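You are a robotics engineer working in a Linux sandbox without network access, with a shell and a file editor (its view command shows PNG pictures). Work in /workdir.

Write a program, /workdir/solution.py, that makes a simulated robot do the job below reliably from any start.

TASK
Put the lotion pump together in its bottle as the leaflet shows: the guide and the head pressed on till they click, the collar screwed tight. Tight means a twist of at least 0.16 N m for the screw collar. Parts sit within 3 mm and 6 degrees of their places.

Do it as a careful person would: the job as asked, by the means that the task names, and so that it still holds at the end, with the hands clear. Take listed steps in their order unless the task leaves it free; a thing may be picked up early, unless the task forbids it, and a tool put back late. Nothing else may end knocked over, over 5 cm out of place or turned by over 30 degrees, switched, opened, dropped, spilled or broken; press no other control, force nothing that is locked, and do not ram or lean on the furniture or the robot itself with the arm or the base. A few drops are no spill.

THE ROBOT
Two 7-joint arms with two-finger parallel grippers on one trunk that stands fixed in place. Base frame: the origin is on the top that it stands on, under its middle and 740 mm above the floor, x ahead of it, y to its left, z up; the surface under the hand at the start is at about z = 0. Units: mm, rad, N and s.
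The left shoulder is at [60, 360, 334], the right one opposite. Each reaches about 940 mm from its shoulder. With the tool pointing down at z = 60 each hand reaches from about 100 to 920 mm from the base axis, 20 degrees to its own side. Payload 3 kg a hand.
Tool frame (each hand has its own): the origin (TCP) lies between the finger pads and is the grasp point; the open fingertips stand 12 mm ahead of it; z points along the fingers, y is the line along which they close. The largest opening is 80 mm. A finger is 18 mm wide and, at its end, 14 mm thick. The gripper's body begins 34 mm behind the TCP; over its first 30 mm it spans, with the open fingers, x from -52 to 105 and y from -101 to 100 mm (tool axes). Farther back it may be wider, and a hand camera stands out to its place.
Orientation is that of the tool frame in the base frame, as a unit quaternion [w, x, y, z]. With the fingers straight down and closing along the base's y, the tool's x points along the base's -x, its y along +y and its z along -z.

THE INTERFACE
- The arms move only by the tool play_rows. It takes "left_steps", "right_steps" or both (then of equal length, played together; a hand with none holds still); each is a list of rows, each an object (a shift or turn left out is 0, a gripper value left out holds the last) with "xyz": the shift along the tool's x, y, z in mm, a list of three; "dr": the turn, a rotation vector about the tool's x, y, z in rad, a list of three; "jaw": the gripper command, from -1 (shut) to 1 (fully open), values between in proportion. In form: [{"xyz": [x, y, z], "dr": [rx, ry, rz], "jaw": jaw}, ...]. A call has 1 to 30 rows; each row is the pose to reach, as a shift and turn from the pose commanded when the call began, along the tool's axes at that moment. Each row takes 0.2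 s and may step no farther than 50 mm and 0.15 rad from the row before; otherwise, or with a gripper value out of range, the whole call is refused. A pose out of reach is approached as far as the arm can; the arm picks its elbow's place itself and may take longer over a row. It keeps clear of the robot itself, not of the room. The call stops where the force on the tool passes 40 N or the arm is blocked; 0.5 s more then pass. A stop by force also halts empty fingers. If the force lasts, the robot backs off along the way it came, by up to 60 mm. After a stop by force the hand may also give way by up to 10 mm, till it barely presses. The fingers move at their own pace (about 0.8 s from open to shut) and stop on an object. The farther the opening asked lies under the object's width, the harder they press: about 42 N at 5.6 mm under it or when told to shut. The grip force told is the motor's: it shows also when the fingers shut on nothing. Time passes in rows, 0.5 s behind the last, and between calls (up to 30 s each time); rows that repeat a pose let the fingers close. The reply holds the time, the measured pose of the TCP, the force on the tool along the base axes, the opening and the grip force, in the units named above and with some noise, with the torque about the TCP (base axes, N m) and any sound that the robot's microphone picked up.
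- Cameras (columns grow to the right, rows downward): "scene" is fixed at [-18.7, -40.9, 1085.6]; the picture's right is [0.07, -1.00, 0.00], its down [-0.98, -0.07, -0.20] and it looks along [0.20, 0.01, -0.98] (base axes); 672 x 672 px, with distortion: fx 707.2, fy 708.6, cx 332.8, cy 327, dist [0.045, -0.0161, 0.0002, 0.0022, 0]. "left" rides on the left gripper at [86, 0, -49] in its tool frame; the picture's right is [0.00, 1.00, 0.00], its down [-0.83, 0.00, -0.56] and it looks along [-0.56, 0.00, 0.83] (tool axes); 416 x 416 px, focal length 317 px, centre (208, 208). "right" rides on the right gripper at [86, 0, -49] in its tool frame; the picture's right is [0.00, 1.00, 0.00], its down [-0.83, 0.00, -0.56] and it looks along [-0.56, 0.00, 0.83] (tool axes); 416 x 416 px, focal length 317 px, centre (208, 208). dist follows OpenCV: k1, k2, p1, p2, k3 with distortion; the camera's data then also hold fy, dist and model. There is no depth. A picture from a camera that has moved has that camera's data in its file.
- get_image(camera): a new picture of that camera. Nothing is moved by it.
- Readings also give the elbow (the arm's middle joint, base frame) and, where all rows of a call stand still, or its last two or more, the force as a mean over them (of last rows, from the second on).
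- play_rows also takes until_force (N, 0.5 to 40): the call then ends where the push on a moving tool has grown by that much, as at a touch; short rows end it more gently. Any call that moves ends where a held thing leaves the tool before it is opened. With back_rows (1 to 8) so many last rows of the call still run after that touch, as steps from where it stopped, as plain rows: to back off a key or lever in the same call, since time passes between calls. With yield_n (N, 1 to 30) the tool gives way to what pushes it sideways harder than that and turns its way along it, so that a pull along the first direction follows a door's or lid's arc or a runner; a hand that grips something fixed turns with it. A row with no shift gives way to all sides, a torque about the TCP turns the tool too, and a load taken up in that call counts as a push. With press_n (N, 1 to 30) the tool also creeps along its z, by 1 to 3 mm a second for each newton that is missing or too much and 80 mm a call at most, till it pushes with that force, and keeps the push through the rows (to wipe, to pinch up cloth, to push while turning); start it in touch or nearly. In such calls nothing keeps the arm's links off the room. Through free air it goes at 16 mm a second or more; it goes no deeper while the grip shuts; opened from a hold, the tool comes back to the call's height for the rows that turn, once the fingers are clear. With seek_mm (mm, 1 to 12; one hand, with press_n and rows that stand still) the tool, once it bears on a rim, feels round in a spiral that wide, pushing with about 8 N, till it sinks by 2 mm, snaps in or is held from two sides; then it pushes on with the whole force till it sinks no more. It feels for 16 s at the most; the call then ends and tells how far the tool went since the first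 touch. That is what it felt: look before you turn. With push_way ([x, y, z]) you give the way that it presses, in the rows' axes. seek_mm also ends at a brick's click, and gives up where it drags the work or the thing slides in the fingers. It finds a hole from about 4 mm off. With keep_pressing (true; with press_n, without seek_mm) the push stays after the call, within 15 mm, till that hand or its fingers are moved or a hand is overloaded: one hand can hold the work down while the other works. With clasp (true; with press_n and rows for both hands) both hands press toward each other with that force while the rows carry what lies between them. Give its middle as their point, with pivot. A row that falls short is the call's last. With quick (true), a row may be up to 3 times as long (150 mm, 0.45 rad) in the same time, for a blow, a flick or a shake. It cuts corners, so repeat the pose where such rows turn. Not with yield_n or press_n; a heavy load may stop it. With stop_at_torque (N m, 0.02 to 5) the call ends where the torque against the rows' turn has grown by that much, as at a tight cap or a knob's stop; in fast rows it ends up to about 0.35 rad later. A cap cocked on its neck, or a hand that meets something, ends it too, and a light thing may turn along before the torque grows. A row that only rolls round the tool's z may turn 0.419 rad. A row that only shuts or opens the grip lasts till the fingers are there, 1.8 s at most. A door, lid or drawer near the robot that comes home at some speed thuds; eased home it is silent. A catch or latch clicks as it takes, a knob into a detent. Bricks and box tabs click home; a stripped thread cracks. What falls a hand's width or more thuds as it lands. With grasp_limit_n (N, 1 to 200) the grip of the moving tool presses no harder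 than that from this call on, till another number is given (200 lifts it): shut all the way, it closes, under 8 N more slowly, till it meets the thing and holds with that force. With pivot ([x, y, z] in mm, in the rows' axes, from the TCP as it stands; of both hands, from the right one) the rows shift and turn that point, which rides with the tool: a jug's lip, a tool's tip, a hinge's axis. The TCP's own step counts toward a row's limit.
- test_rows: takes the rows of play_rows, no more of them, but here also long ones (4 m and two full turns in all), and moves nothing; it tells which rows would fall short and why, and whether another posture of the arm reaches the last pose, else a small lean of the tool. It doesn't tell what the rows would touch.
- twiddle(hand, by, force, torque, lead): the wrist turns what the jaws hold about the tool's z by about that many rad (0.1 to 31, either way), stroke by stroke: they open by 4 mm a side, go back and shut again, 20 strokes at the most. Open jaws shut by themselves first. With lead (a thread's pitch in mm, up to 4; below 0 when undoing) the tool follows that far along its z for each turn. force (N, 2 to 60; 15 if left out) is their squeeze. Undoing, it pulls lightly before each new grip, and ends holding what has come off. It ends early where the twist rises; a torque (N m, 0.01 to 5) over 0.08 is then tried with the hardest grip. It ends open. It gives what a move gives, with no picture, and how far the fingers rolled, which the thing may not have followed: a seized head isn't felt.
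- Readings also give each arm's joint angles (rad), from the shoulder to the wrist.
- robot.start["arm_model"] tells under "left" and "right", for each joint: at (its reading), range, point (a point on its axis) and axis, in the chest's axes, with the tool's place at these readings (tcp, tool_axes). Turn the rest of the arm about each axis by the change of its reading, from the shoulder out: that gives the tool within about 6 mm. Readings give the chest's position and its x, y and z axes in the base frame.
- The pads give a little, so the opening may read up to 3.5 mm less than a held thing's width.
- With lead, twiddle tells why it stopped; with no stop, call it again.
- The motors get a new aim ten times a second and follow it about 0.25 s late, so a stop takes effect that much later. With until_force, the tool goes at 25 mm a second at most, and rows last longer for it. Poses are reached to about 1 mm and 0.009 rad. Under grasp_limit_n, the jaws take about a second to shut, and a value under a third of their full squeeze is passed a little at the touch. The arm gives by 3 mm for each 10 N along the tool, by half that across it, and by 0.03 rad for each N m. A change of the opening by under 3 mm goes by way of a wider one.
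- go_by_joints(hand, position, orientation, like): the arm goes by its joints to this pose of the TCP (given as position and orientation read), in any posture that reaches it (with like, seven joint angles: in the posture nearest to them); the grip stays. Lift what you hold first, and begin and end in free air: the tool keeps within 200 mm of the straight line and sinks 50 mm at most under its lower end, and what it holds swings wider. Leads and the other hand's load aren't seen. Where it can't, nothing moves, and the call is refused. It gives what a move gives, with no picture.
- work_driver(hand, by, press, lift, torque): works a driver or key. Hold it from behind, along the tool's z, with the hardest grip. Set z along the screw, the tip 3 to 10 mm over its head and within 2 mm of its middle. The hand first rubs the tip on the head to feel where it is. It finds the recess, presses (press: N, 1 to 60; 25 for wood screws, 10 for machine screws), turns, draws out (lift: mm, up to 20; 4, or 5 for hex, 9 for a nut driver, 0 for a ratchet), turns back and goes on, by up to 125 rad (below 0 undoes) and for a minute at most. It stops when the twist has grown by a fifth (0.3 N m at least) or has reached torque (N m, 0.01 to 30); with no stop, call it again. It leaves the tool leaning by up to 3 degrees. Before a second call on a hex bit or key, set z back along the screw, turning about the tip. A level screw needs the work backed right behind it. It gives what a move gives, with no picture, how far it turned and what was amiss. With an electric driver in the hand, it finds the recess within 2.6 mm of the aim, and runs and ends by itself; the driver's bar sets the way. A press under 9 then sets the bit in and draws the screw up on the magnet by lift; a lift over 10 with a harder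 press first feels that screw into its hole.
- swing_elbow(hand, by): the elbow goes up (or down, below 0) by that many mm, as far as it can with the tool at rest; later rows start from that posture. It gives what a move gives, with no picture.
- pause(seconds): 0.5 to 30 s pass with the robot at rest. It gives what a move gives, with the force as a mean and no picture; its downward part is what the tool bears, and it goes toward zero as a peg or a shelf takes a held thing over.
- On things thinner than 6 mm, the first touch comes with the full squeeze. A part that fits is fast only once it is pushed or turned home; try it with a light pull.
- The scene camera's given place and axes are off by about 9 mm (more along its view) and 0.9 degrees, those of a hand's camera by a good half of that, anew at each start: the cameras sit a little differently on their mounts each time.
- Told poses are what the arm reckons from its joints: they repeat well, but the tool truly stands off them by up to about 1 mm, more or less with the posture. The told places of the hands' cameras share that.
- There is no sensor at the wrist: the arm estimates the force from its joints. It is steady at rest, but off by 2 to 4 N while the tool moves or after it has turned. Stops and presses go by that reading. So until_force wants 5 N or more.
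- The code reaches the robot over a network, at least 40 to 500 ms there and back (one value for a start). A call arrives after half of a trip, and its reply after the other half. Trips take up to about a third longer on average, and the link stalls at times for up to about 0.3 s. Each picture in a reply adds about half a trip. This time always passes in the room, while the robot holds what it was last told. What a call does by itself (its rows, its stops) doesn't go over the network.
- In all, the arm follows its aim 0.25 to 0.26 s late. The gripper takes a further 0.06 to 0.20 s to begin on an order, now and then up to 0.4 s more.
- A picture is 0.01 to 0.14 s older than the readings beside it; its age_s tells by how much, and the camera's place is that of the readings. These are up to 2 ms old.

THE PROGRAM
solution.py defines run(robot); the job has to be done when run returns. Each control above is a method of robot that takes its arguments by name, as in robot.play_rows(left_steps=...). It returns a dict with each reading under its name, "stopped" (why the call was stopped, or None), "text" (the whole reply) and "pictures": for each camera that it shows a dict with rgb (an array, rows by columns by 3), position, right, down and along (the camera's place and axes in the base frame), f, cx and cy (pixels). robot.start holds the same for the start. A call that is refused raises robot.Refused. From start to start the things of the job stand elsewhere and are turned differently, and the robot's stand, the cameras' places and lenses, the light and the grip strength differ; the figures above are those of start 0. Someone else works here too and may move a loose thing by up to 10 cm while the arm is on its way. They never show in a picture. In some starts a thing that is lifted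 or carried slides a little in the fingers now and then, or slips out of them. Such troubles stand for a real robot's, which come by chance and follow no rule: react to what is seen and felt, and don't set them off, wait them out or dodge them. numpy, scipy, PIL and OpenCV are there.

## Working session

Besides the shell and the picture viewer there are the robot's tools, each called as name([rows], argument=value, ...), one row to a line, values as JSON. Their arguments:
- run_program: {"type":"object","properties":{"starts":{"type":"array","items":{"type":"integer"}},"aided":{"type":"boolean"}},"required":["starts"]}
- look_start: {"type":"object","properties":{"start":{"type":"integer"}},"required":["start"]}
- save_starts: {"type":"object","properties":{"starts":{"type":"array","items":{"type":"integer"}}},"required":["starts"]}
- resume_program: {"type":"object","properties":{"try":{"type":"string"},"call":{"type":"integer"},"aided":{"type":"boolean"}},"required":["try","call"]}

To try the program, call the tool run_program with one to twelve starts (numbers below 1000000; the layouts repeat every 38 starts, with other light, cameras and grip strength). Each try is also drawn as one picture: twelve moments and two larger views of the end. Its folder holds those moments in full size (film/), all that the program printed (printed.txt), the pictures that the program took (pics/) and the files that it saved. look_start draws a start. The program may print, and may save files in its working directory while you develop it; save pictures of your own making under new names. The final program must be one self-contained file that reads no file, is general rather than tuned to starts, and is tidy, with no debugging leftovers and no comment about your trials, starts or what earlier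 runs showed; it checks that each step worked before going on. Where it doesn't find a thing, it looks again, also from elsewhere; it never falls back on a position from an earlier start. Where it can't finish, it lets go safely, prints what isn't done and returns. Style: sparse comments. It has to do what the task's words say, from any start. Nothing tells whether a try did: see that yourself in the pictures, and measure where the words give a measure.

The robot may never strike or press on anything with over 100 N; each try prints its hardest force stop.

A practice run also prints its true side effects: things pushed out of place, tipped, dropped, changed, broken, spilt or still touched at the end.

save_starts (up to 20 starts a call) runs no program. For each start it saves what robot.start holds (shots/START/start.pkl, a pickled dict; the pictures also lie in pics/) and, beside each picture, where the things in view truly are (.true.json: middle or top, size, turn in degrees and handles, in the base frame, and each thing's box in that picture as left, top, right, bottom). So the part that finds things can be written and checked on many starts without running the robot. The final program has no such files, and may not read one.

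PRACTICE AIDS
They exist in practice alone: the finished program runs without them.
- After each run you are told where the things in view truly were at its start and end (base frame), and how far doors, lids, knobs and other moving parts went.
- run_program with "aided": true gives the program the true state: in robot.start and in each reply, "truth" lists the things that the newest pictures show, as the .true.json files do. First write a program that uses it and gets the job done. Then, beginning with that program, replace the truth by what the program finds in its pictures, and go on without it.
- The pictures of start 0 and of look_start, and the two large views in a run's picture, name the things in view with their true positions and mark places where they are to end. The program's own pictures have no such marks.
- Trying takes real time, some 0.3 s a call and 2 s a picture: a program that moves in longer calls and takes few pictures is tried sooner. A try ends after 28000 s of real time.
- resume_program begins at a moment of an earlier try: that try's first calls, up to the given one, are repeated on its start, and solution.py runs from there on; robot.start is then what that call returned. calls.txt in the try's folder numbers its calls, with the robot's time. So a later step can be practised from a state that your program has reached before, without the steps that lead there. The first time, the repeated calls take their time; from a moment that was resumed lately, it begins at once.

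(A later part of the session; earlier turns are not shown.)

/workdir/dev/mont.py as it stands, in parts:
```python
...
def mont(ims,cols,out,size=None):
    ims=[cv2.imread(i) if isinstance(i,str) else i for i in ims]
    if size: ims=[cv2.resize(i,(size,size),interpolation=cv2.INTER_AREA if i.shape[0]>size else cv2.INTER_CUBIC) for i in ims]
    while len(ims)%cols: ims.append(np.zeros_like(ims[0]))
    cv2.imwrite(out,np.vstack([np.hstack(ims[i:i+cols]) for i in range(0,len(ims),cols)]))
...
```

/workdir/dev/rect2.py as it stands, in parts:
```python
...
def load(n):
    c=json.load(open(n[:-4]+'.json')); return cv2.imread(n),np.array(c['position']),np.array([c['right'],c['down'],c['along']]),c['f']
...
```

View /workdir/view/a.jpg

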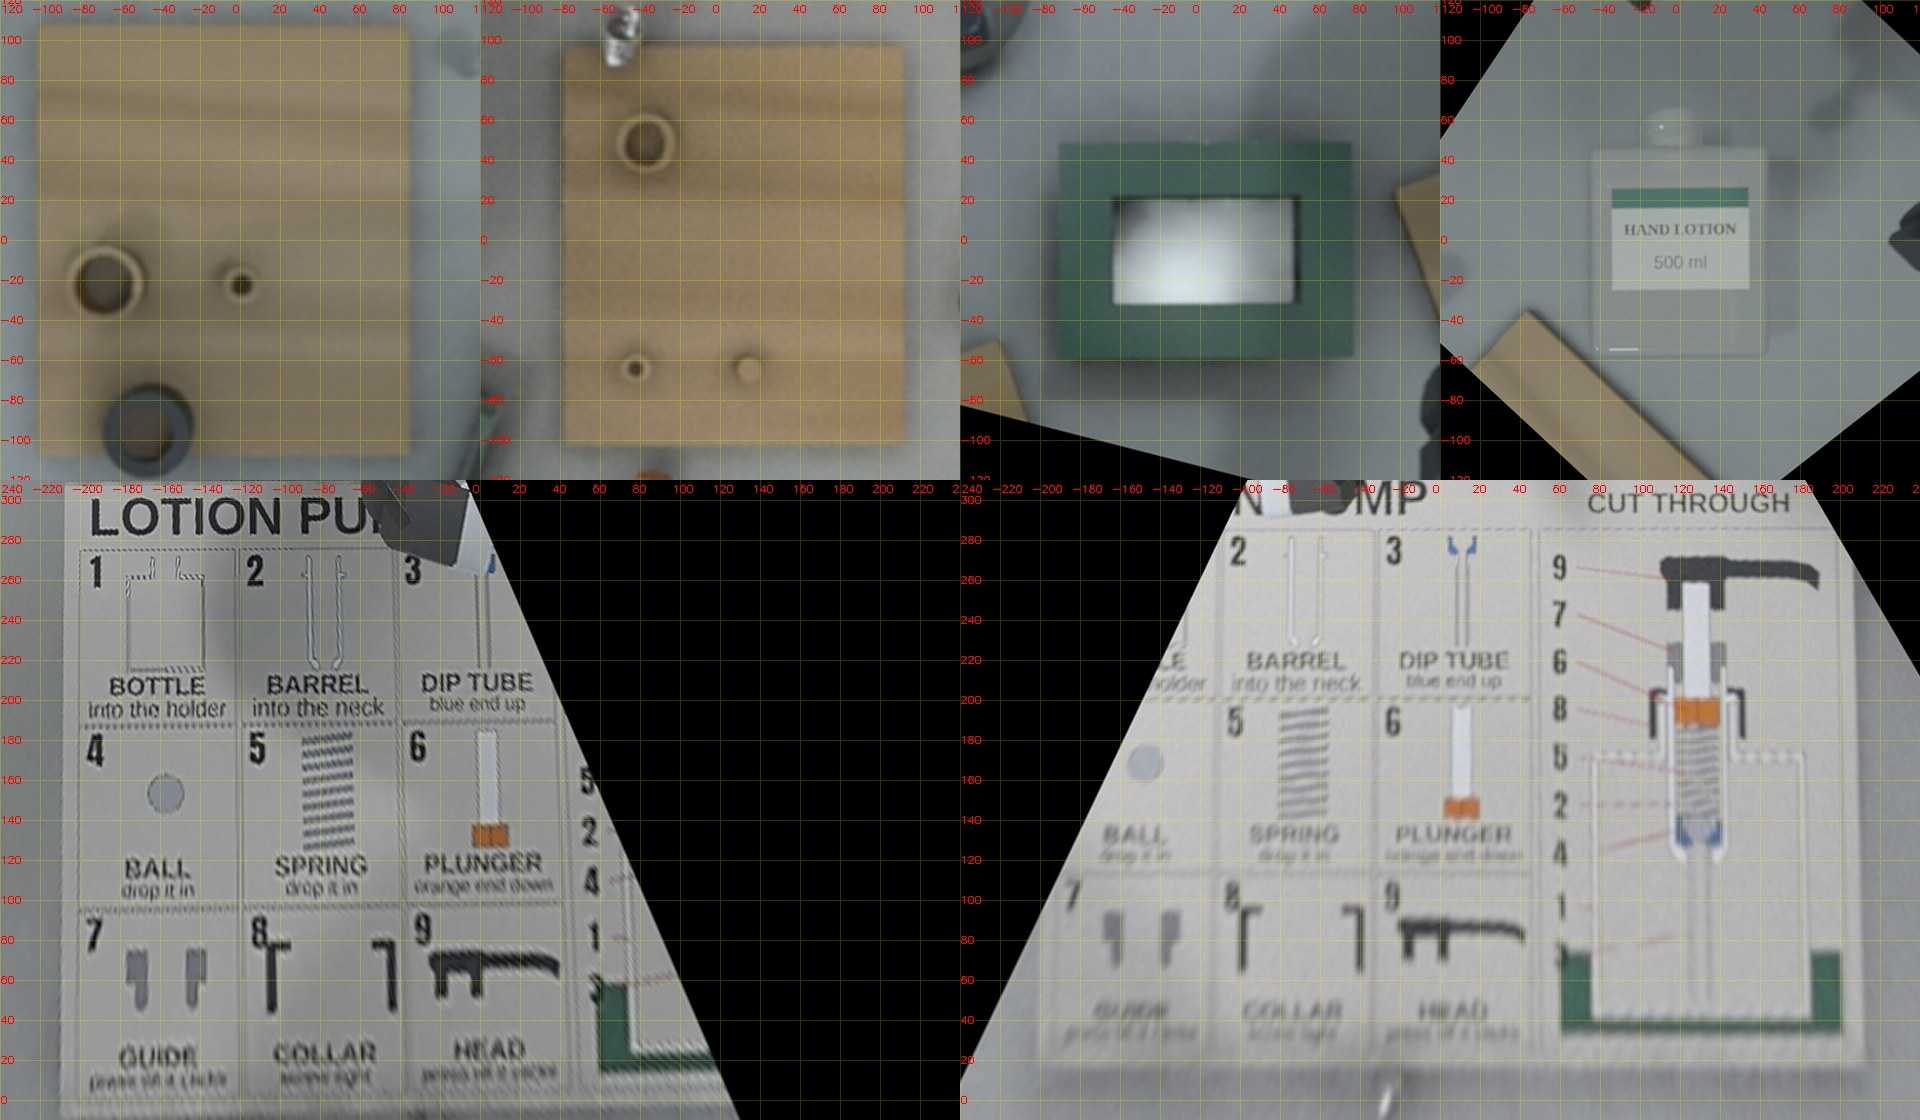

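```bash
cd /workdir && ls && wc -l src/*.py dev/*.py && cat src/00_math.py src/10_kin.py src/20_solids.py
```

```text
data
dev
pics
runs
shots
solution.py
src
start0
view
   66 src/00_math.py
   79 src/10_kin.py
   65 src/20_solids.py
  155 src/60_arm.py
   37 dev/base.py
   65 dev/collect.py
   20 dev/cover.py
   12 dev/crops.py
   19 dev/m1.py
    8 dev/mont.py
   22 dev/probe.py
   17 dev/rect.py
   24 dev/rect2.py
   29 dev/rect3.py
   13 dev/survey.py
   16 dev/survey2.py
   32 dev/t1.py
  679 total
"""Assembles the lotion pump in its bottle. Lengths in mm, angles in rad, base frame."""
import itertools

import cv2
import numpy as np
from scipy.optimize import least_squares
from scipy.spatial.transform import Rotation

EX, EY, EZ = np.eye(3)
DOWN = np.diag([-1.0, 1.0, -1.0])


class Trouble(Exception):
    """A step did not work."""


def norm(v):
    return np.linalg.norm(v, axis=-1)


def unit(v):
    return v / np.maximum(norm(v), 1e-9)[..., None]


def turn(vector):
    return Rotation.from_rotvec(vector).as_matrix()


def turn_of(R):
    return Rotation.from_matrix(R).as_rotvec()


def about(axis, angle):
    angle = np.asarray(angle, float)
    i, j = (axis + 1) % 3, (axis + 2) % 3
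    R = np.zeros(angle.shape + (3, 3))
    R[..., axis, axis] = 1
    R[..., i, i] = R[..., j, j] = np.cos(angle)
    R[..., j, i] = np.sin(angle)
    R[..., i, j] = -R[..., j, i]
    return R


def pose(R=np.eye(3), p=(0, 0, 0)):
    R, p = np.asarray(R, float), np.asarray(p, float)
    T = np.zeros(np.broadcast_shapes(R.shape[:-2], p.shape[:-1]) + (4, 4))
    T[..., :3, :3], T[..., :3, 3], T[..., 3, 3] = R, p, 1
    return T


def shift(x=0, y=0, z=0):
    return pose(p=(x, y, z))


def inv(T):
    return np.linalg.inv(T)


def apply(T, points):
    return np.asarray(points, float) @ T[:3, :3].T + T[:3, 3]


def wrap(angle):
    return (angle + np.pi) % (2 * np.pi) - np.pi


# Arm kinematics

UPPER_ARM = np.array([82.5, 0, 316])
FOREARM = np.array([-82.5, 0, 384])
WRIST_TO_TCP = np.array([-88.0, 0, 207])


class Chain:
    def __init__(self, model, chest):
        self.shoulder = np.add(model['point'][0], chest)
        self.low, self.high = np.array(model['range']).T
        self.signs = np.ones(7)
        self.signs[::2] = np.sign(model['axis'][0][2])

    def frames(self, q):
        """Poses of the upper arm, forearm, wrist and tool."""
        q = np.moveaxis(q * self.signs, -1, 0)
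        upper = about(2, q[0]) @ about(1, q[1]) @ about(2, q[2])
        fore = upper @ about(1, q[3])
        rolled = fore @ about(2, q[4])
        bent = rolled @ about(1, q[5])
        elbow = self.shoulder + upper @ UPPER_ARM
        wrist = elbow + fore @ FOREARM
        return (pose(upper, elbow), pose(rolled, wrist), pose(bent, wrist),
                pose(bent @ about(2, q[6]), wrist + bent @ WRIST_TO_TCP))

    def tool(self, q):
        return self.frames(q)[3]

    def slack(self, q):
        return np.minimum(q - self.low, self.high - q).min(-1)

    def postures(self, T, step=0.06):
        """Joint angles that reach the poses T, and the index of the pose that each reaches."""
        T = np.reshape(T, (-1, 1, 4, 4))
        q7 = np.arange(self.low[6], self.high[6], step) * self.signs[6]
        bent = T[..., :3, :3] @ about(2, -q7)
        back = np.einsum('...ji,...j', bent, self.shoulder - T[..., :3, 3]) + WRIST_TO_TCP
        a, b = norm(UPPER_ARM), norm(FOREARM)
        with np.errstate(invalid='ignore'):
            q4 = np.arccos((norm(back) ** 2 - a * a - b * b) / (2 * a * b)) + np.arccos(UPPER_ARM @ FOREARM / (a * b))
            seen = -(about(1, -q4) @ UPPER_ARM + FOREARM)
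            spread = np.arccos(seen[..., 2] / np.hypot(back[..., 0], back[..., 2]))
        index, column = np.nonzero(np.isfinite(spread))
        bent, back, q4, seen, spread = (v[index, column] for v in (bent, back, q4, seen, spread))
        found = []
        for wrist_side in (1, -1):
            q6 = wrist_side * spread - np.arctan2(back[:, 0], back[:, 2])
            w = np.einsum('nij,nj->ni', about(1, q6), back)
            q5 = np.arctan2(0, seen[:, 0]) - np.arctan2(w[:, 1], w[:, 0])
            U = bent @ about(1, -q6) @ about(2, -q5) @ about(1, -q4)
            for s in (1, -1):
                q = wrap(np.stack([np.arctan2(s * U[:, 1, 2], s * U[:, 0, 2]), s * np.arccos(U[:, 2, 2].clip(-1, 1)),
                                   np.arctan2(s * U[:, 2, 1], -s * U[:, 2, 0]), q4, q5, q6], 1))
                found.append(np.c_[q, q7[column]] * self.signs)
        q, index = np.concatenate(found), np.tile(index, 4)
        within = self.slack(q) > 0
        return q[within], index[within]

    def jacobian(self, q):
        T = self.tool(q[..., None, :] + np.vstack([np.zeros(7), 1e-5 * np.eye(7)]))
        return T[..., 0, :, :], np.swapaxes(pose_gap(T[..., :1, :, :], T[..., 1:, :, :]), -1, -2) / 1e-5

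    def follow(self, q, T, rounds=3):
        """The postures next to q that reach the nearby poses T; NaN where there is none."""
        for _ in range(rounds):
            here, J = self.jacobian(q)
            Jt = np.swapaxes(J, -1, -2)
            step = (Jt @ np.linalg.solve(J @ Jt + 25 * np.eye(6), pose_gap(here, T)[..., None]))[..., 0]
            q = q + step.clip(-0.3, 0.3)
        return np.where((norm(pose_gap(self.tool(q), T)) < 1)[..., None], q, np.nan)


def pose_gap(A, B):
    """Shift and small turn from A to B, the turn weighted as at a 300 mm lever."""
    twist = np.cross(A[..., :3, :3], B[..., :3, :3], axis=-2).sum(-1) / 2
    return np.concatenate([B[..., :3, 3] - A[..., :3, 3], 300 * twist], -1)


# Obstacles are prisms (pose, half sizes, corner radius); the arm is a set of spheres (x, y, z, radius).

def box(x0, x1, y0, y1, z0, z1):
    return shift((x0 + x1) / 2, (y0 + y1) / 2, (z0 + z1) / 2), np.array([x1 - x0, y1 - y0, z1 - z0]) / 2, 0


def cylinder(radius, z0, z1, x=0, y=0):
    return shift(x, y, (z0 + z1) / 2), np.array([0, 0, z1 - z0]) / 2, radius


def placed(T, solids):
    return [(T @ S, half, radius) for S, half, radius in solids]


def distance(solids, points, horizon=130):
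    """Distance from each point to the nearest solid, capped at the horizon."""
    flat = np.reshape(points, (-1, 3)).T.astype(np.float32, order='C')
    nearest = np.full(flat.shape[1], horizon, np.float32)
    if not flat.size:
        return nearest.reshape(np.shape(points)[:-1])
    low, high = flat.min(1), flat.max(1)
    for T, half, radius in solids:
        if norm(T[:3, 3] - T[:3, 3].clip(low, high)) > norm(half) + radius + horizon:
            continue
        T = T.astype(np.float32)
        x, y, z = np.abs(T[:3, :3].T @ (flat - T[:3, 3:])) - half[:, None].astype(np.float32)
        side = np.sqrt(np.maximum(x, 0) ** 2 + np.maximum(y, 0) ** 2) + np.minimum(np.maximum(x, y), 0) - radius
        d = np.sqrt(np.maximum(side, 0) ** 2 + np.maximum(z, 0) ** 2) + np.minimum(np.maximum(side, z), 0)
        np.minimum(nearest, d, out=nearest)
    return nearest.reshape(np.shape(points)[:-1])


def carried(T, spheres):
    return spheres[:, :3] @ np.swapaxes(T[..., :3, :3], -1, -2) + T[..., None, :3, 3]


def gap(solids, T, spheres):
    return (distance(solids, carried(T, spheres)) - spheres[:, 3]).min(-1)


TABLE = [box(-150, 800, -850, 850, -200, 0)]
WALLS = [box(725, 1200, -1000, 1000, 0, 1500), box(-600, 800, 880, 1200, 0, 1500), box(-600, 800, -1200, -880, 0, 1500),
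         box(-600, 800, -1000, 1000, 900, 1500)]
POST = [cylinder(48, 0, 62), cylinder(30, 0, 90), box(-105, 70, -26, 26, 82, 106), cylinder(24, 0, 1200, -10),
        box(-200, 60, -110, 110, 780, 1200)]
ARM_BASES = [solid for y in (360, -360) for solid in (
    cylinder(70, 0, 390, 60, y), cylinder(88, 0, 150, 56, y), box(-110, 85, y - 108, y + 108, 0, 110))]
ROOM = TABLE + WALLS + POST + ARM_BASES

PALM = np.array([(0, y, -55, 21) for y in range(-84, 85, 21)] + [(0, y, -90, 23) for y in range(-80, 81, 40)]
                + [(x, y, -39, 5) for x in (-14, 14) for y in range(-96, 97, 16)]
                + [(-38, 0, -62, 25), (92, 0, -62, 22), (58, 0, -80, 14), (-48, -48, -135, 28), (0, 75, -112, 20)]
                + [(0, 0, z, 48) for z in (-140, -195, -250)], float)
WRIST = np.array([(0, 70, 0, 55), (0, -70, 0, 55), (0, 70, -100, 42), (0, -70, -100, 42), (0, 0, 0, 58),
                  (0, 0, -200, 75), (0, 0, -290, 62)], float)
ELBOW = np.array([(0, 55, 0, 62), (0, -55, 0, 62)], float)
SHOULDER = np.array([(-82.5, 0, -60, 64), (-82.5, 0, -150, 66), (-82.5, 0, -235, 80)], float)


def fingers(opening):
    one = [(x, y, z, 1) for x in (-8, 8) for y in (1, 13) for z in (11, -5)]
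    one += [(-3, 7, 5, 7), (3, 7, 5, 7), (0, 17, -14, 10), (0, 20, -27, 11)]
    return np.array([(x, s * (opening / 2 + y), z, r) for s in (1, -1) for x, y, z, r in one])
```

```bash
cd /workdir && cat src/60_arm.py dev/collect.py dev/mont.py
```

```text
# Moving

class Arm:
    def __init__(self, rig, side):
        self.rig, self.side = rig, side
        self.chain = Chain(rig.reply['arm_model'][side], rig.reply['chest position'])
        self.outward = np.sign(self.chain.shoulder[1])
        self.rest = np.array([-0.4 * self.outward, -0.7, 0.9 * self.outward, 2.1, 0, 1.5, 0]) * self.chain.signs
        self.load = np.zeros((0, 4))

    def read(self, name):
        return np.array(self.rig.reply[f'{self.side}_{name}'])

    @property
    def q(self):
        return self.read('joint angles')

    @property
    def opening(self):
        return float(self.read('opening'))

    @property
    def T(self):
        return pose(Rotation.from_quat(np.roll(self.read('orientation'), -1)).as_matrix(), self.read('position'))

    def as_solids(self):
        upper, fore, _, tool = self.chain.frames(self.q)
        hinge = pose(about(2, self.q[0] * self.chain.signs[0]) @ about(0, np.pi / 2), self.chain.shoulder)
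        return ([cylinder(100, 130, 390, *self.chain.shoulder[:2])] + placed(hinge, [cylinder(100, -165, 165)])
                + placed(upper, [cylinder(105, -316, 0, -82.5), box(-110, 90, -140, 140, -90, 90)])
                + placed(fore, [box(-90, 90, -150, 150, -384, 90)]) + placed(tool, [box(-90, 140, -135, 135, -320, 40)]))

    def clearance(self, q, solids, opening=80):
        upper, fore, _, tool = self.chain.frames(q)
        hand = np.vstack([PALM, fingers(opening), self.load])
        room = np.minimum.reduce([gap(solids, tool, hand), gap(solids, fore, WRIST) - 5, gap(solids, upper, ELBOW) - 5])
        hinge = about(2, q[..., 0] * self.chain.signs[0])[..., None, :, 1]
        body = np.concatenate([carried(upper, SHOULDER), self.chain.shoulder + hinge * [[-70], [70]]], -2)
        near = np.concatenate([carried(tool, hand), carried(fore, WRIST[:5])], -2)
        sizes = np.r_[hand[:, 3], WRIST[:5, 3]][:, None] + np.r_[SHOULDER[:, 3], 62, 62]
        return np.minimum(room, (norm(near[..., None, :] - body[..., None, :, :]) - sizes).min((-1, -2)) - 15)

    def strain(self, q):
        """How awkward postures are: twisted, or close to a limit or a singularity."""
        slack = np.maximum(np.minimum(q - self.chain.low, self.chain.high - q) * [1, 1, 1, 2, 1, 1, 1] - 0.06, 1e-4)
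        return (0.12 * q[..., 2] ** 2 + 0.08 * q[..., 4] ** 2 + (0.08 / slack).max(-1)
                + 4 * np.maximum(1.05 - q[..., 3], 0) + 0.5 * np.maximum(np.abs(q[..., 1]) - 1, 0)
                + 6 * np.maximum(np.abs(q[..., 0] + q[..., 2]) - 2.8, 0))

    def plan(self, paths, solids, opening=80, margin=2, keep=5):
        """For each short path of tool poses, the best posture to begin it in and its cost."""
        paths = np.asarray(paths)
        postures, costs = np.zeros((len(paths), 7)), np.full(len(paths), np.inf)
        q, index = self.chain.postures(paths[:, 0])
        travel = 0.12 * np.abs(q - self.q).max(-1, initial=0)
        order = np.lexsort((self.strain(q) + travel, index))
        rank = np.arange(len(order)) - np.searchsorted(index[order], index[order])
        order = order[np.isin(rank, [0, 2, 5, 9, 14, 20, 28, 38][:keep])]
        first, index, travel = q[order], index[order], travel[order]
        q, worst = first, np.zeros(len(first))
        for step in range(paths.shape[1]):
            if step:
                q = self.chain.follow(q, paths[index, step])
            worst = np.maximum(worst, self.strain(q))
            fine = worst < 4
            fine[fine] = self.clearance(q[fine], solids, opening) > (margin if step else max(margin, 8))
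            q, first, index, travel, worst = (v[fine] for v in (q, first, index, travel, worst))
        for k in np.argsort(-worst - travel):
            postures[index[k]], costs[index[k]] = first[k], worst[k] + travel[k]
        return postures, costs

    def route(self, goal, solids):
        """Postures leading to the goal, clear all the way: straight, or through two growing trees."""
        start = self.q
        ends = self.clearance(np.array([start, goal]), solids, self.opening)

        def free(a, b):
            q = np.linspace(a, b, int(np.abs(b - a).max() / 0.03) + 3)
            leeway = ends - 2 + 100 * np.abs(q[:, None] - [start, goal]).max(-1)
            return (self.clearance(q, solids, self.opening) > np.minimum(22, leeway.min(-1))).all()

        if free(start, goal):
            return [goal]
        trees = [[[start]], [[goal]]]
        for tree in trees:
            T = self.chain.tool(tree[0][0])
            for way in (EZ, -T[:3, 2], unit(EZ + EX)):
                path = tree[0]
                for rise in (40, 90, 150):
                    q = self.chain.follow(path[-1], shift(*way * rise) @ T, 5)
                    if not (self.chain.slack(q) > 0.03 and free(path[-1], q)):
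                        break
                    path = path + [q]
                    tree.append(path)
        pairs = sorted(itertools.product(*trees), key=lambda pair: len(pair[0] + pair[1]))
        found = next((a + b[::-1] for a, b in pairs if free(a[-1], b[-1])), None)
        for attempt in range(600):
            if found:
                break
            aim = start + (goal - start) * self.rig.chance.random() + self.rig.chance.normal(0, 0.3 + attempt / 500, 7)
            aim = aim.clip(self.chain.low + 0.1, self.chain.high - 0.1)
            reached = []
            for tree in trees:
                path = min(tree, key=lambda p: norm(p[-1] - aim))
                short = path[-1] + 0.4 * (aim - path[-1])
                if free(path[-1], aim):
                    reached.append(path + [aim])
                    tree.append(path + [aim])
                elif free(path[-1], short):
                    tree.append(path + [short])
            if len(reached) == 2:
                found = reached[0] + reached[1][-2::-1]
        if not found:
            raise Trouble('no clear way for the arm')
        kept = [0]
        while kept[-1] < len(found) - 1:
            here = kept[-1]
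            kept.append(next(k for k in range(len(found) - 1, here, -1) if k == here + 1 or free(found[here], found[k])))
        return [found[k] for k in kept[1:]]

    def go(self, goal, solids):
        if np.abs(goal - self.q).max() > 0.004:
            for q in self.route(goal, solids):
                self.swing(q)

    def swing(self, goal):
        """A straight move in joint space, in legs short enough for the robot to take them as they are."""
        line = self.chain.tool(np.linspace(self.q, goal, 21))[:, :3, 3]
        if (norm(line - np.linspace(line[0], line[-1], 21)).max() > 120
                or line[:, 2].min() < min(line[0, 2], line[-1, 2]) - 30):
            self.swing((self.q + goal) / 2)
            return self.swing(goal)
        T = self.chain.tool(goal)
        reply = self.rig.call('go_by_joints', hand=self.side, position=T[:3, 3].tolist(), like=goal.tolist(),
                              orientation=np.roll(Rotation.from_matrix(T[:3, :3]).as_quat(), 1).tolist())
        if reply['stopped']:
            raise Trouble(f"a move was stopped ({reply['stopped']})")

    def play(self, rows, **options):
        return self.rig.call('play_rows', **{f'{self.side}_steps': rows}, **options)

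    def move(self, T, stride=25, jaw=None, **options):
        """A straight move of the tool to the pose T."""
        step = inv(self.T) @ T
        d, w = step[:3, 3], turn_of(step[:3, :3])
        count = min(int(max(norm(d) / stride, norm(w) / 0.12)) + 1, 30)
        grip = {} if jaw is None else {'jaw': jaw / 40 - 1}
        return self.play([{'xyz': (d * k / count).tolist(), 'dr': (w * k / count).tolist(), **grip}
                          for k in range(1, count + 1)], **options)

    def grip(self, opening, **options):
        self.play([{'jaw': float(np.clip(opening / 40 - 1, -1, 1))}], **options)
        return self.opening


import pickle,time
CAMERA = pose(np.array([[0,1,0],[-0.827,0,-0.5623],[-0.5623,0,0.827]]).T,[85.9,0,-48.7])
class Rig:
    def __init__(s,robot):
        s.robot=robot; s.reply=robot.start; s.chance=np.random.default_rng(0)
        s.arms={h:Arm(s,h) for h in('left','right')}; s.views=[]; s.truth={}
    def call(s,name,**kw):
        try: s.reply=getattr(s.robot,name)(**kw)
        except s.robot.Refused as e: raise Trouble(str(e))
        return s.reply
    def shot(s,a,tag):
        o=s.robot.get_image(camera=a.side)
        s.views.append(dict(pic=o['pictures'][a.side],side=a.side,T=a.T,opening=a.opening,tag=tag,truth=o.get('truth'),q=a.q))
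        for t in o.get('truth',[]): s.truth[t['name']]=t
SURVEY=[((330,520,470),0.9,0.62),((450,400,470),0.0,0.55),((485,120,470),-0.2,0.45),((320,270,450),0.9,0.6),((290,50,430),-1.3,0.55),((140,140,440),-1.6,0.75),((200,60,420),-0.6,0.95)]
def run(robot):
    rig=Rig(robot); L,R=rig.arms['left'],rig.arms['right']
    unknown=[box(-100,800,-850,850,0,160),box(480,800,-700,200,0,275)]
    for a in (L,R):
        a.move(pose(DOWN,[min(a.T[0,3],650),a.T[1,3],400]),45)
    for a,b in((L,R),(R,L)): a.go(a.rest,ROOM+unknown+b.as_solids())
    for a,b in((L,R),(R,L)):
        S=ROOM+unknown+b.as_solids()
        for p,yaw,lean in SURVEY:
            Rr=about(2,yaw*a.outward)@about(1,lean)@DOWN
            T=pose(Rr,np.array(p)*[1,a.outward,1]-Rr@CAMERA[:3,3])
            q,c=a.plan([[T]],S,keep=8)
            if not np.isfinite(c[0]): print('no',a.side,p); continue
            a.go(q[0],S); rig.shot(a,'survey')
        a.grip(25); rig.shot(a,'fingers'); a.grip(80)
        a.go(a.rest,S)
    if CLOSE:
        W=[]
        for n,t in rig.truth.items():
            c=t['centre'];z=t['foot_top_z'][1];s=np.array(t['size'])/2
            if 'leaflet' in n: W+=placed(pose(about(2,np.radians(t['yaw']+90)),[c[0],c[1],0])@shift(-96),placed(pose(about(1,-np.radians(62))),[box(0,300,-212,212,-90,3)]))
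            elif t['tilt']>3: W.append(cylinder(norm(s),0,z,c[0],c[1]))
            else: W+=placed(pose(about(2,np.radians(t['yaw'])),[c[0],c[1],0]),[box(-s[0],s[0],-s[1],s[1],0,z)])
        jobs=[]
        def cands(a,b,t):
            c=np.array(t['centre']);S=ROOM+W+b.as_solids()
            yaw,lean,ex=np.array(list(itertools.product(np.arange(-3.1,3.1,0.31),(-0.25,0.05,0.35,0.85,1.1),(0,70,150)))).T
            Rr=about(2,yaw)@about(1,lean)@DOWN; dist=140+0.6*max(t['size'])+ex
            ray=-Rr@CAMERA[:3,2]; eye=c+ray*dist[:,None]
            q,cost=a.plan(pose(Rr,eye-Rr@CAMERA[:3,3])[:,None],S,margin=15)
            others=[w for w in W if norm(w[0][:2,3]-c[:2])>2]+POST
            sight=distance(others,c+ray[:,None]*np.linspace(20,140,13)[:,None]).min(-1)
            return q,cost+ex/150+np.clip((14-sight)/10,0,2),ray
        for n,t in list(rig.truth.items()):
            if any(k in n for k in('leaflet','board','holder')): continue
            jobs.append((n,'left' if cands(L,R,t)[1].min()<cands(R,L,t)[1].min() else 'right'))
        for a,b in((R,L),(L,R)):
            S=ROOM+W+b.as_solids()
            for n,h in jobs:
                if h!=a.side: continue
                prev=None
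                for k in range(2):
                    q,cost,ray=cands(a,b,rig.truth[n])
                    if prev is not None: cost[ray@prev>0.87]=np.inf
                    i=np.argmin(cost);prev=ray[i]
                    if not np.isfinite(cost[i]): print('no view',n,k); break
                    try: a.go(q[i],S); rig.shot(a,n)
                    except Trouble as e: print(n,str(e)[:30],a.side,a.q,q[i].round(2))
            a.go(a.rest,S)
    pickle.dump((rig.views,rig.truth),open('data.pkl','wb'))
import sys,cv2,numpy as np
def mont(ims,cols,out,size=None):
    ims=[cv2.imread(i) if isinstance(i,str) else i for i in ims]
    if size: ims=[cv2.resize(i,(size,size),interpolation=cv2.INTER_AREA if i.shape[0]>size else cv2.INTER_CUBIC) for i in ims]
    while len(ims)%cols: ims.append(np.zeros_like(ims[0]))
    cv2.imwrite(out,np.vstack([np.hstack(ims[i:i+cols]) for i in range(0,len(ims),cols)]))
if __name__=='__main__':
    mont(sys.argv[4:],int(sys.argv[2]),sys.argv[1],int(sys.argv[3]))
```

View /workdir/start0/pics/000_scene.png

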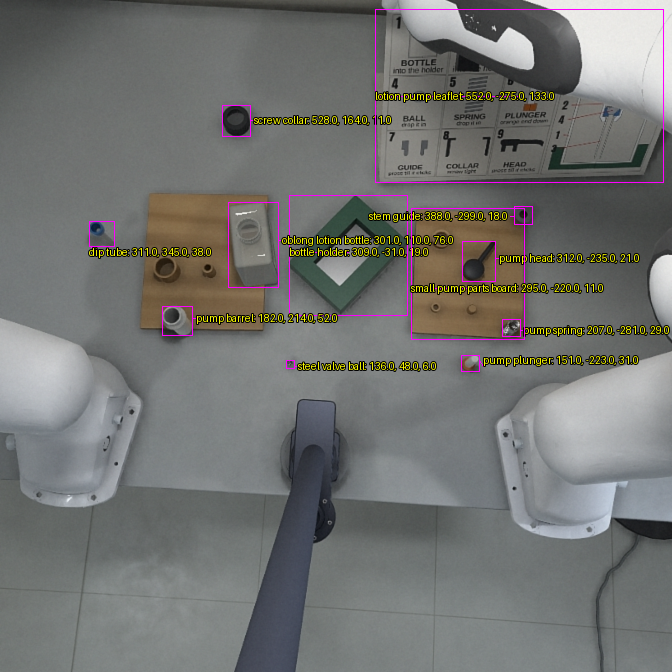

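```bash
cd /workdir && python3 - <<'E'
import pickle,sys,cv2
sys.path.insert(0,'dev')
from mont import mont
v,t=pickle.load(open('data/0.pkl','rb'))
for k,x in t.items(): print(x)
print([(x['side'][0],x['tag']) for x in v])
mont([x['pic']['rgb'][...,::-1] for x in v if x['tag'] not in('survey','fingers')][:16],4,'view/a.jpg',416)
E
cat dev/survey2.py; python3 dev/survey2.py | head -50
```

```text
{'name': 'bottle holder', 'centre': [309.0, -31.0, 19.0], 'size': [150.0, 110.0, 38.0], 'yaw': -40.0, 'tilt': 0, 'foot_top_z': [0.0, 38.0]}
{'name': 'oblong lotion bottle', 'centre': [301.0, 110.0, 76.0], 'size': [95.0, 54.0, 134.0], 'yaw': -169.0, 'tilt': 0, 'foot_top_z': [9.0, 143.0]}
{'name': 'pump barrel', 'centre': [182.0, 214.0, 52.0], 'size': [35.0, 35.0, 86.0], 'yaw': 93.0, 'tilt': 0, 'foot_top_z': [9.0, 95.0]}
{'name': 'dip tube', 'centre': [311.0, 345.0, 38.0], 'size': [20.0, 20.0, 76.0], 'yaw': 99.0, 'tilt': 0, 'foot_top_z': [0.0, 76.0]}
{'name': 'steel valve ball', 'centre': [136.0, 48.0, 6.0], 'size': [12.0, 12.0, 12.0], 'yaw': 30.0, 'tilt': 0, 'foot_top_z': [0.0, 12.0]}
{'name': 'pump spring', 'centre': [207.0, -281.0, 29.0], 'size': [19.0, 19.0, 40.0], 'yaw': 167.0, 'tilt': 0, 'foot_top_z': [9.0, 49.0]}
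{'name': 'pump plunger', 'centre': [151.0, -223.0, 31.0], 'size': [20.0, 20.0, 62.0], 'yaw': -21.0, 'tilt': 0, 'foot_top_z': [0.0, 62.0]}
{'name': 'stem guide', 'centre': [388.0, -299.0, 18.0], 'size': [26.0, 26.0, 18.0], 'yaw': 179.0, 'tilt': 0, 'foot_top_z': [9.0, 27.0]}
{'name': 'screw collar', 'centre': [528.0, 164.0, 11.0], 'size': [43.0, 42.0, 22.0], 'yaw': -147.0, 'tilt': 0, 'foot_top_z': [0.0, 22.0]}
{'name': 'pump head', 'centre': [312.0, -235.0, 21.0], 'size': [73.0, 32.0, 24.0], 'yaw': -34.0, 'tilt': 0, 'foot_top_z': [9.0, 33.0]}
{'name': 'large pump parts board', 'centre': [291.0, 193.0, 20.0], 'size': [190.0, 220.0, 39.0], 'yaw': -88.0, 'tilt': 0, 'foot_top_z': [0.0, 39.0]}
{'name': 'small pump parts board', 'centre': [295.0, -220.0, 11.0], 'size': [170.0, 200.0, 22.0], 'yaw': -90.0, 'tilt': 0, 'foot_top_z': [0.0, 22.0]}
{'name': 'lotion pump leaflet', 'centre': [552.0, -275.0, 133.0], 'size': [420.0, 193.0, 265.0], 'yaw': -85.0, 'tilt': 0, 'foot_top_z': [0.0, 265.0]}
[('l', 'survey'), ('l', 'survey'), ('l', 'survey'), ('l', 'survey'), ('l', 'survey'), ('l', 'survey'), ('l', 'survey'), ('l', 'fingers'), ('r', 'survey'), ('r', 'survey'), ('r', 'survey'), ('r', 'survey'), ('r', 'survey'), ('r', 'survey'), ('r', 'survey'), ('r', 'fingers'), ('r', 'oblong lotion bottle'), ('r', 'oblong lotion bottle'), ('r', 'pump barrel'), ('r', 'steel valve ball'), ('r', 'steel valve ball'), ('r', 'stem guide'), ('r', 'stem guide'), ('l', 'dip tube'), ('l', 'screw collar'), ('l', 'screw collar'), ('l', 'pump head'), ('l', 'pump head')]
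import json,pickle,sys,numpy as np,cv2,collections
names=['pump barrel','dip tube','steel valve ball','pump spring','pump plunger','stem guide','screw collar','pump head']
alln=set()
for s in range(38):
    d={}
    for c in ['scene','left','right']:
        for t in json.load(open(f'shots/{s}/pics/000_{c}.true.json'))['things']: d[t['name']]=t
    alln|=set(d)
    o=f'{s:2d} '
    for n in names:
        t=d.get(n)
        o+= (f"{n.split()[-1][:3]} {t['centre'][0]:.0f},{t['centre'][1]:.0f},{t['centre'][2]:.0f}"+(f" T{t['tilt']}" if t['tilt'] else '')+'|') if t else ' -- |'
    t=d.get('lotion pump leaflet')
    if t: o+=f"L {t['centre'][0]:.0f},{t['centre'][1]:.0f},{t['yaw']:.0f}"
    print(o)
print(alln)
 0 bar 182,214,52|tub 311,345,38|bal 136,48,6|spr 207,-281,29|plu 151,-223,31|gui 388,-299,18|col 528,164,11|hea 312,-235,21|L 552,-275,-85
 1 bar 136,-40,43|tub 230,199,47|bal 161,-221,6|spr 468,2,20| -- |gui 209,-234,18|col 170,198,17 T17|hea 309,-138,21|L 552,-301,-102
 2 bar 222,275,43|tub 450,53,38|bal 284,-455,6|spr 315,-368,29|plu 398,-307,40|gui 420,-419,12 T66|col 146,-79,11|hea 387,-108,12|L 562,-376,-99
 3 bar 229,249,52|tub 302,214,47|bal 301,-137,15|spr 93,46,20|plu 279,-242,40|gui 490,-39,9|col 505,226,11|hea 420,17,12|L 573,-294,-92
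 4 bar 106,133,43|tub 364,56,38|bal 219,-277,15|spr 157,-267,29|plu 151,-181,40|gui 8,-104,9|col 439,-5,11|hea 220,-207,21|L 494,-283,-99
 5 bar 227,480,52|tub 485,315,38|bal 441,-34,6 T96|spr 316,212,20|plu 331,-71,40|gui 169,-172,9|col 48,175,11|hea 226,40,21|L 545,-55,-86
 6 bar 406,248,43|tub 196,139,47|bal 392,-330,15|spr 116,-244,20|plu 490,-116,31|gui 337,-151,12 T66|col 127,156,11|hea 230,-426,12|L 551,-372,-84
 7 bar 405,187,43|tub 91,-40,38|bal 319,106,6|spr 371,-174,20|plu 430,89,31|gui 90,65,9|col 157,198,20|hea 211,-153,21|L 513,-243,-91
 8 bar 299,374,52|tub 577,227,38|bal 447,134,6|spr 263,-221,9 T90|plu 113,-20,31|gui 214,-173,18|col 514,348,11|hea 100,-158,12|L 570,-199,-84
 9 bar 223,184,52|tub 404,309,47|bal 181,-210,6|spr 272,-227,29|plu 391,-301,40|gui 319,-290,18|col 79,198,11|hea 376,-34,12|L 544,-262,-91
10 bar 491,264,43|tub 431,206,38|bal 315,-213,15|spr 292,-278,20|plu 245,-171,40|gui 360,-162,13 T90|col 304,333,20|hea 341,-49,12|L 500,-219,-87
11 bar 219,195,52|tub 317,326,38|bal 354,-330,6|spr 198,25,20|plu 184,-14,31|gui 407,-320,9|col 118,-5,11|hea 303,-177,21|L 553,-300,-90
12 bar 218,265,52|tub 394,395,38|bal 383,-135,15|spr 298,-158,29|plu 485,68,31|gui 78,-165,9|col 314,20,11|hea 450,-11,12|L 525,-279,-93
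13 bar 344,325,43|tub 132,23,38| -- |spr 155,-239,20|plu 105,74,31|gui 362,-340,9|col 383,150,20|hea 138,-135,12 T180|L 551,-304,-90
14 bar 108,216,43|tub 245,323,7 T85|bal 349,-21,6|spr 254,-264,29|plu 149,-176,8 T95|gui 344,-359,9|col 216,216,20|hea 299,-160,21|L 531,-289,-95
15 bar 501,266,43|tub 459,163,38|bal 171,-54,6|spr 81,11,20|plu 221,-174,40|gui 246,-231,18|col 46,-101,11|hea 475,43,12|L 568,-239,-91
16 bar 368,223,52|tub 410,-26,38|bal 371,-211,15|spr 353,-90,9 T90| -- | -- |col 316,340,11|hea 375,-303,12|L 554,-298,-94
17 bar 167,230,43|tub 340,220,47|bal 361,-95,15|spr 277,-192,29|plu 149,-105,31|gui 85,-198,9|col 403,267,20|hea 252,-103,21|L 532,-173,-94
18 bar 415,241,43|tub 259,474,47|bal 159,-60,6|spr 345,-33,29|plu 251,-105,40|gui 321,-99,18|col 232,581,11|hea 163,195,12|L 568,-79,-106
19 bar 440,-38,43|tub 355,83,47| -- |spr 518,-136,20|plu 27,-148,31|gui 349,-502,9|col 354,170,20|hea 326,-263,21|L 568,-394,-81
20 bar 302,149,52|tub 300,233,47|bal 264,-95,15|spr 386,-22,20|plu 126,177,31|gui 171,-136,13 T90|col 6,107,11|hea 532,176,12|L 556,-240,-89
21 bar 368,141,43|tub 230,264,47|bal 382,57,6|spr 372,-185,29|plu 301,84,31|gui 489,56,9|col 563,114,11|hea 238,-132,21|L 554,-194,-90
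22 bar 175,154,52|tub 101,185,38|bal 130,66,6|spr 210,-106,29|plu 272,-332,31| -- |col 20,177,11| -- |L 517,-235,-79
23 bar 327,12,16 T86|tub 316,424,38|bal 282,-195,15|spr 310,-150,29|plu 416,-68,31|gui 109,-182,9|col 568,150,11|hea 598,67,12|L 565,-290,-95
24 bar 321,367,52|tub 161,263,38|bal 351,-243,6|spr 287,133,20|plu 314,-258,31| -- |col 370,441,11|hea 353,115,12|L 559,-182,-99
25 bar 461,384,43|tub 472,281,38|bal 443,203,6|spr 124,64,20|plu 201,-152,31|gui 427,-69,9|col 356,307,20|hea 365,98,12 T17|L 560,-87,-89
26 bar 590,205,43|tub 571,96,38|bal 431,36,6|spr 396,-49,20|plu 480,205,31|gui 143,-117,13 T90|col 306,150,18 T21|hea 275,15,12|L 550,-252,-88
27 bar 285,174,52|tub 30,206,38| -- |spr 227,-168,29|plu 286,-285,31|gui 287,-194,18|col 450,209,11|hea 63,-218,12|L 478,-238,-88
28 bar 155,229,43|tub 480,113,38|bal 344,24,6|spr 392,-160,29|plu 287,-183,40|gui 347,-177,18|col 311,169,20|hea 58,-193,12|L 547,-246,-99
29 bar 317,234,52|tub 348,321,38|bal 400,57,6|spr 188,-104,10 T90|plu 233,-344,31|gui 327,-36,9|col 173,241,20|hea 274,-232,21|L 557,-280,-81
30 bar 258,182,43|tub 354,225,12 T94|bal 316,-260,6|spr 142,67,20|plu 222,76,31|gui 105,-176,9|col 551,329,16 T13|hea 224,-144,21|L 541,-171,-83
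31 bar 340,471,43|tub 392,164,38| -- |spr 397,-64,29|plu 153,-79,8 T95|gui 501,155,9|col 212,326,20|hea 291,-251,12|L 562,-171,-92
32 bar 260,101,52|tub 415,42,47|bal 385,-232,15|spr 310,-350,29|plu 216,-280,40|gui 229,-367,18|col 545,15,11|hea 231,-451,12|L 559,-381,-81
33 bar 388,136,52|tub 400,205,38|bal 366,-437,6|spr 268,-306,29|plu 32,-125,31|gui 411,-308,9|col 186,87,18 T19|hea 312,-502,12|L 573,-371,-101
34 bar 467,19,43|tub 305,349,38|bal 250,-284,15| -- |plu 396,-331,40|gui 370,-167,18|col 196,214,20|hea 238,-180,21|L 564,-276,-92
35 bar 310,171,52|tub 335,415,38|bal 135,-190,6|spr 228,-253,29|plu 166,-128,40|gui 240,-183,18|col 445,70,11|hea 313,-204,21|L 517,-248,-91
36 bar 489,99,16 T86|tub 245,143,47|bal 464,-28,6|spr 164,-416,9 T90|plu 475,25,31|gui 406,-417,9|col 333,7,20|hea 75,-189,12|L 559,-400,-84
37 bar 322,193,52|tub 237,225,47|bal 444,-66,6|spr 105,-131,20|plu 135,5,31|gui 354,-458,9|col 311,34,16 T15|hea 77,-213,12|L 573,-332,-91
{'stem guide', 'steel valve ball', 'pump plunger', 'pump spring', 'screw collar', 'pump barrel', 'pump head', 'small pump parts board', 'lotion pump leaflet', 'oblong lotion bottle', 'dip tube', 'large pump parts board', 'bottle holder'}
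```

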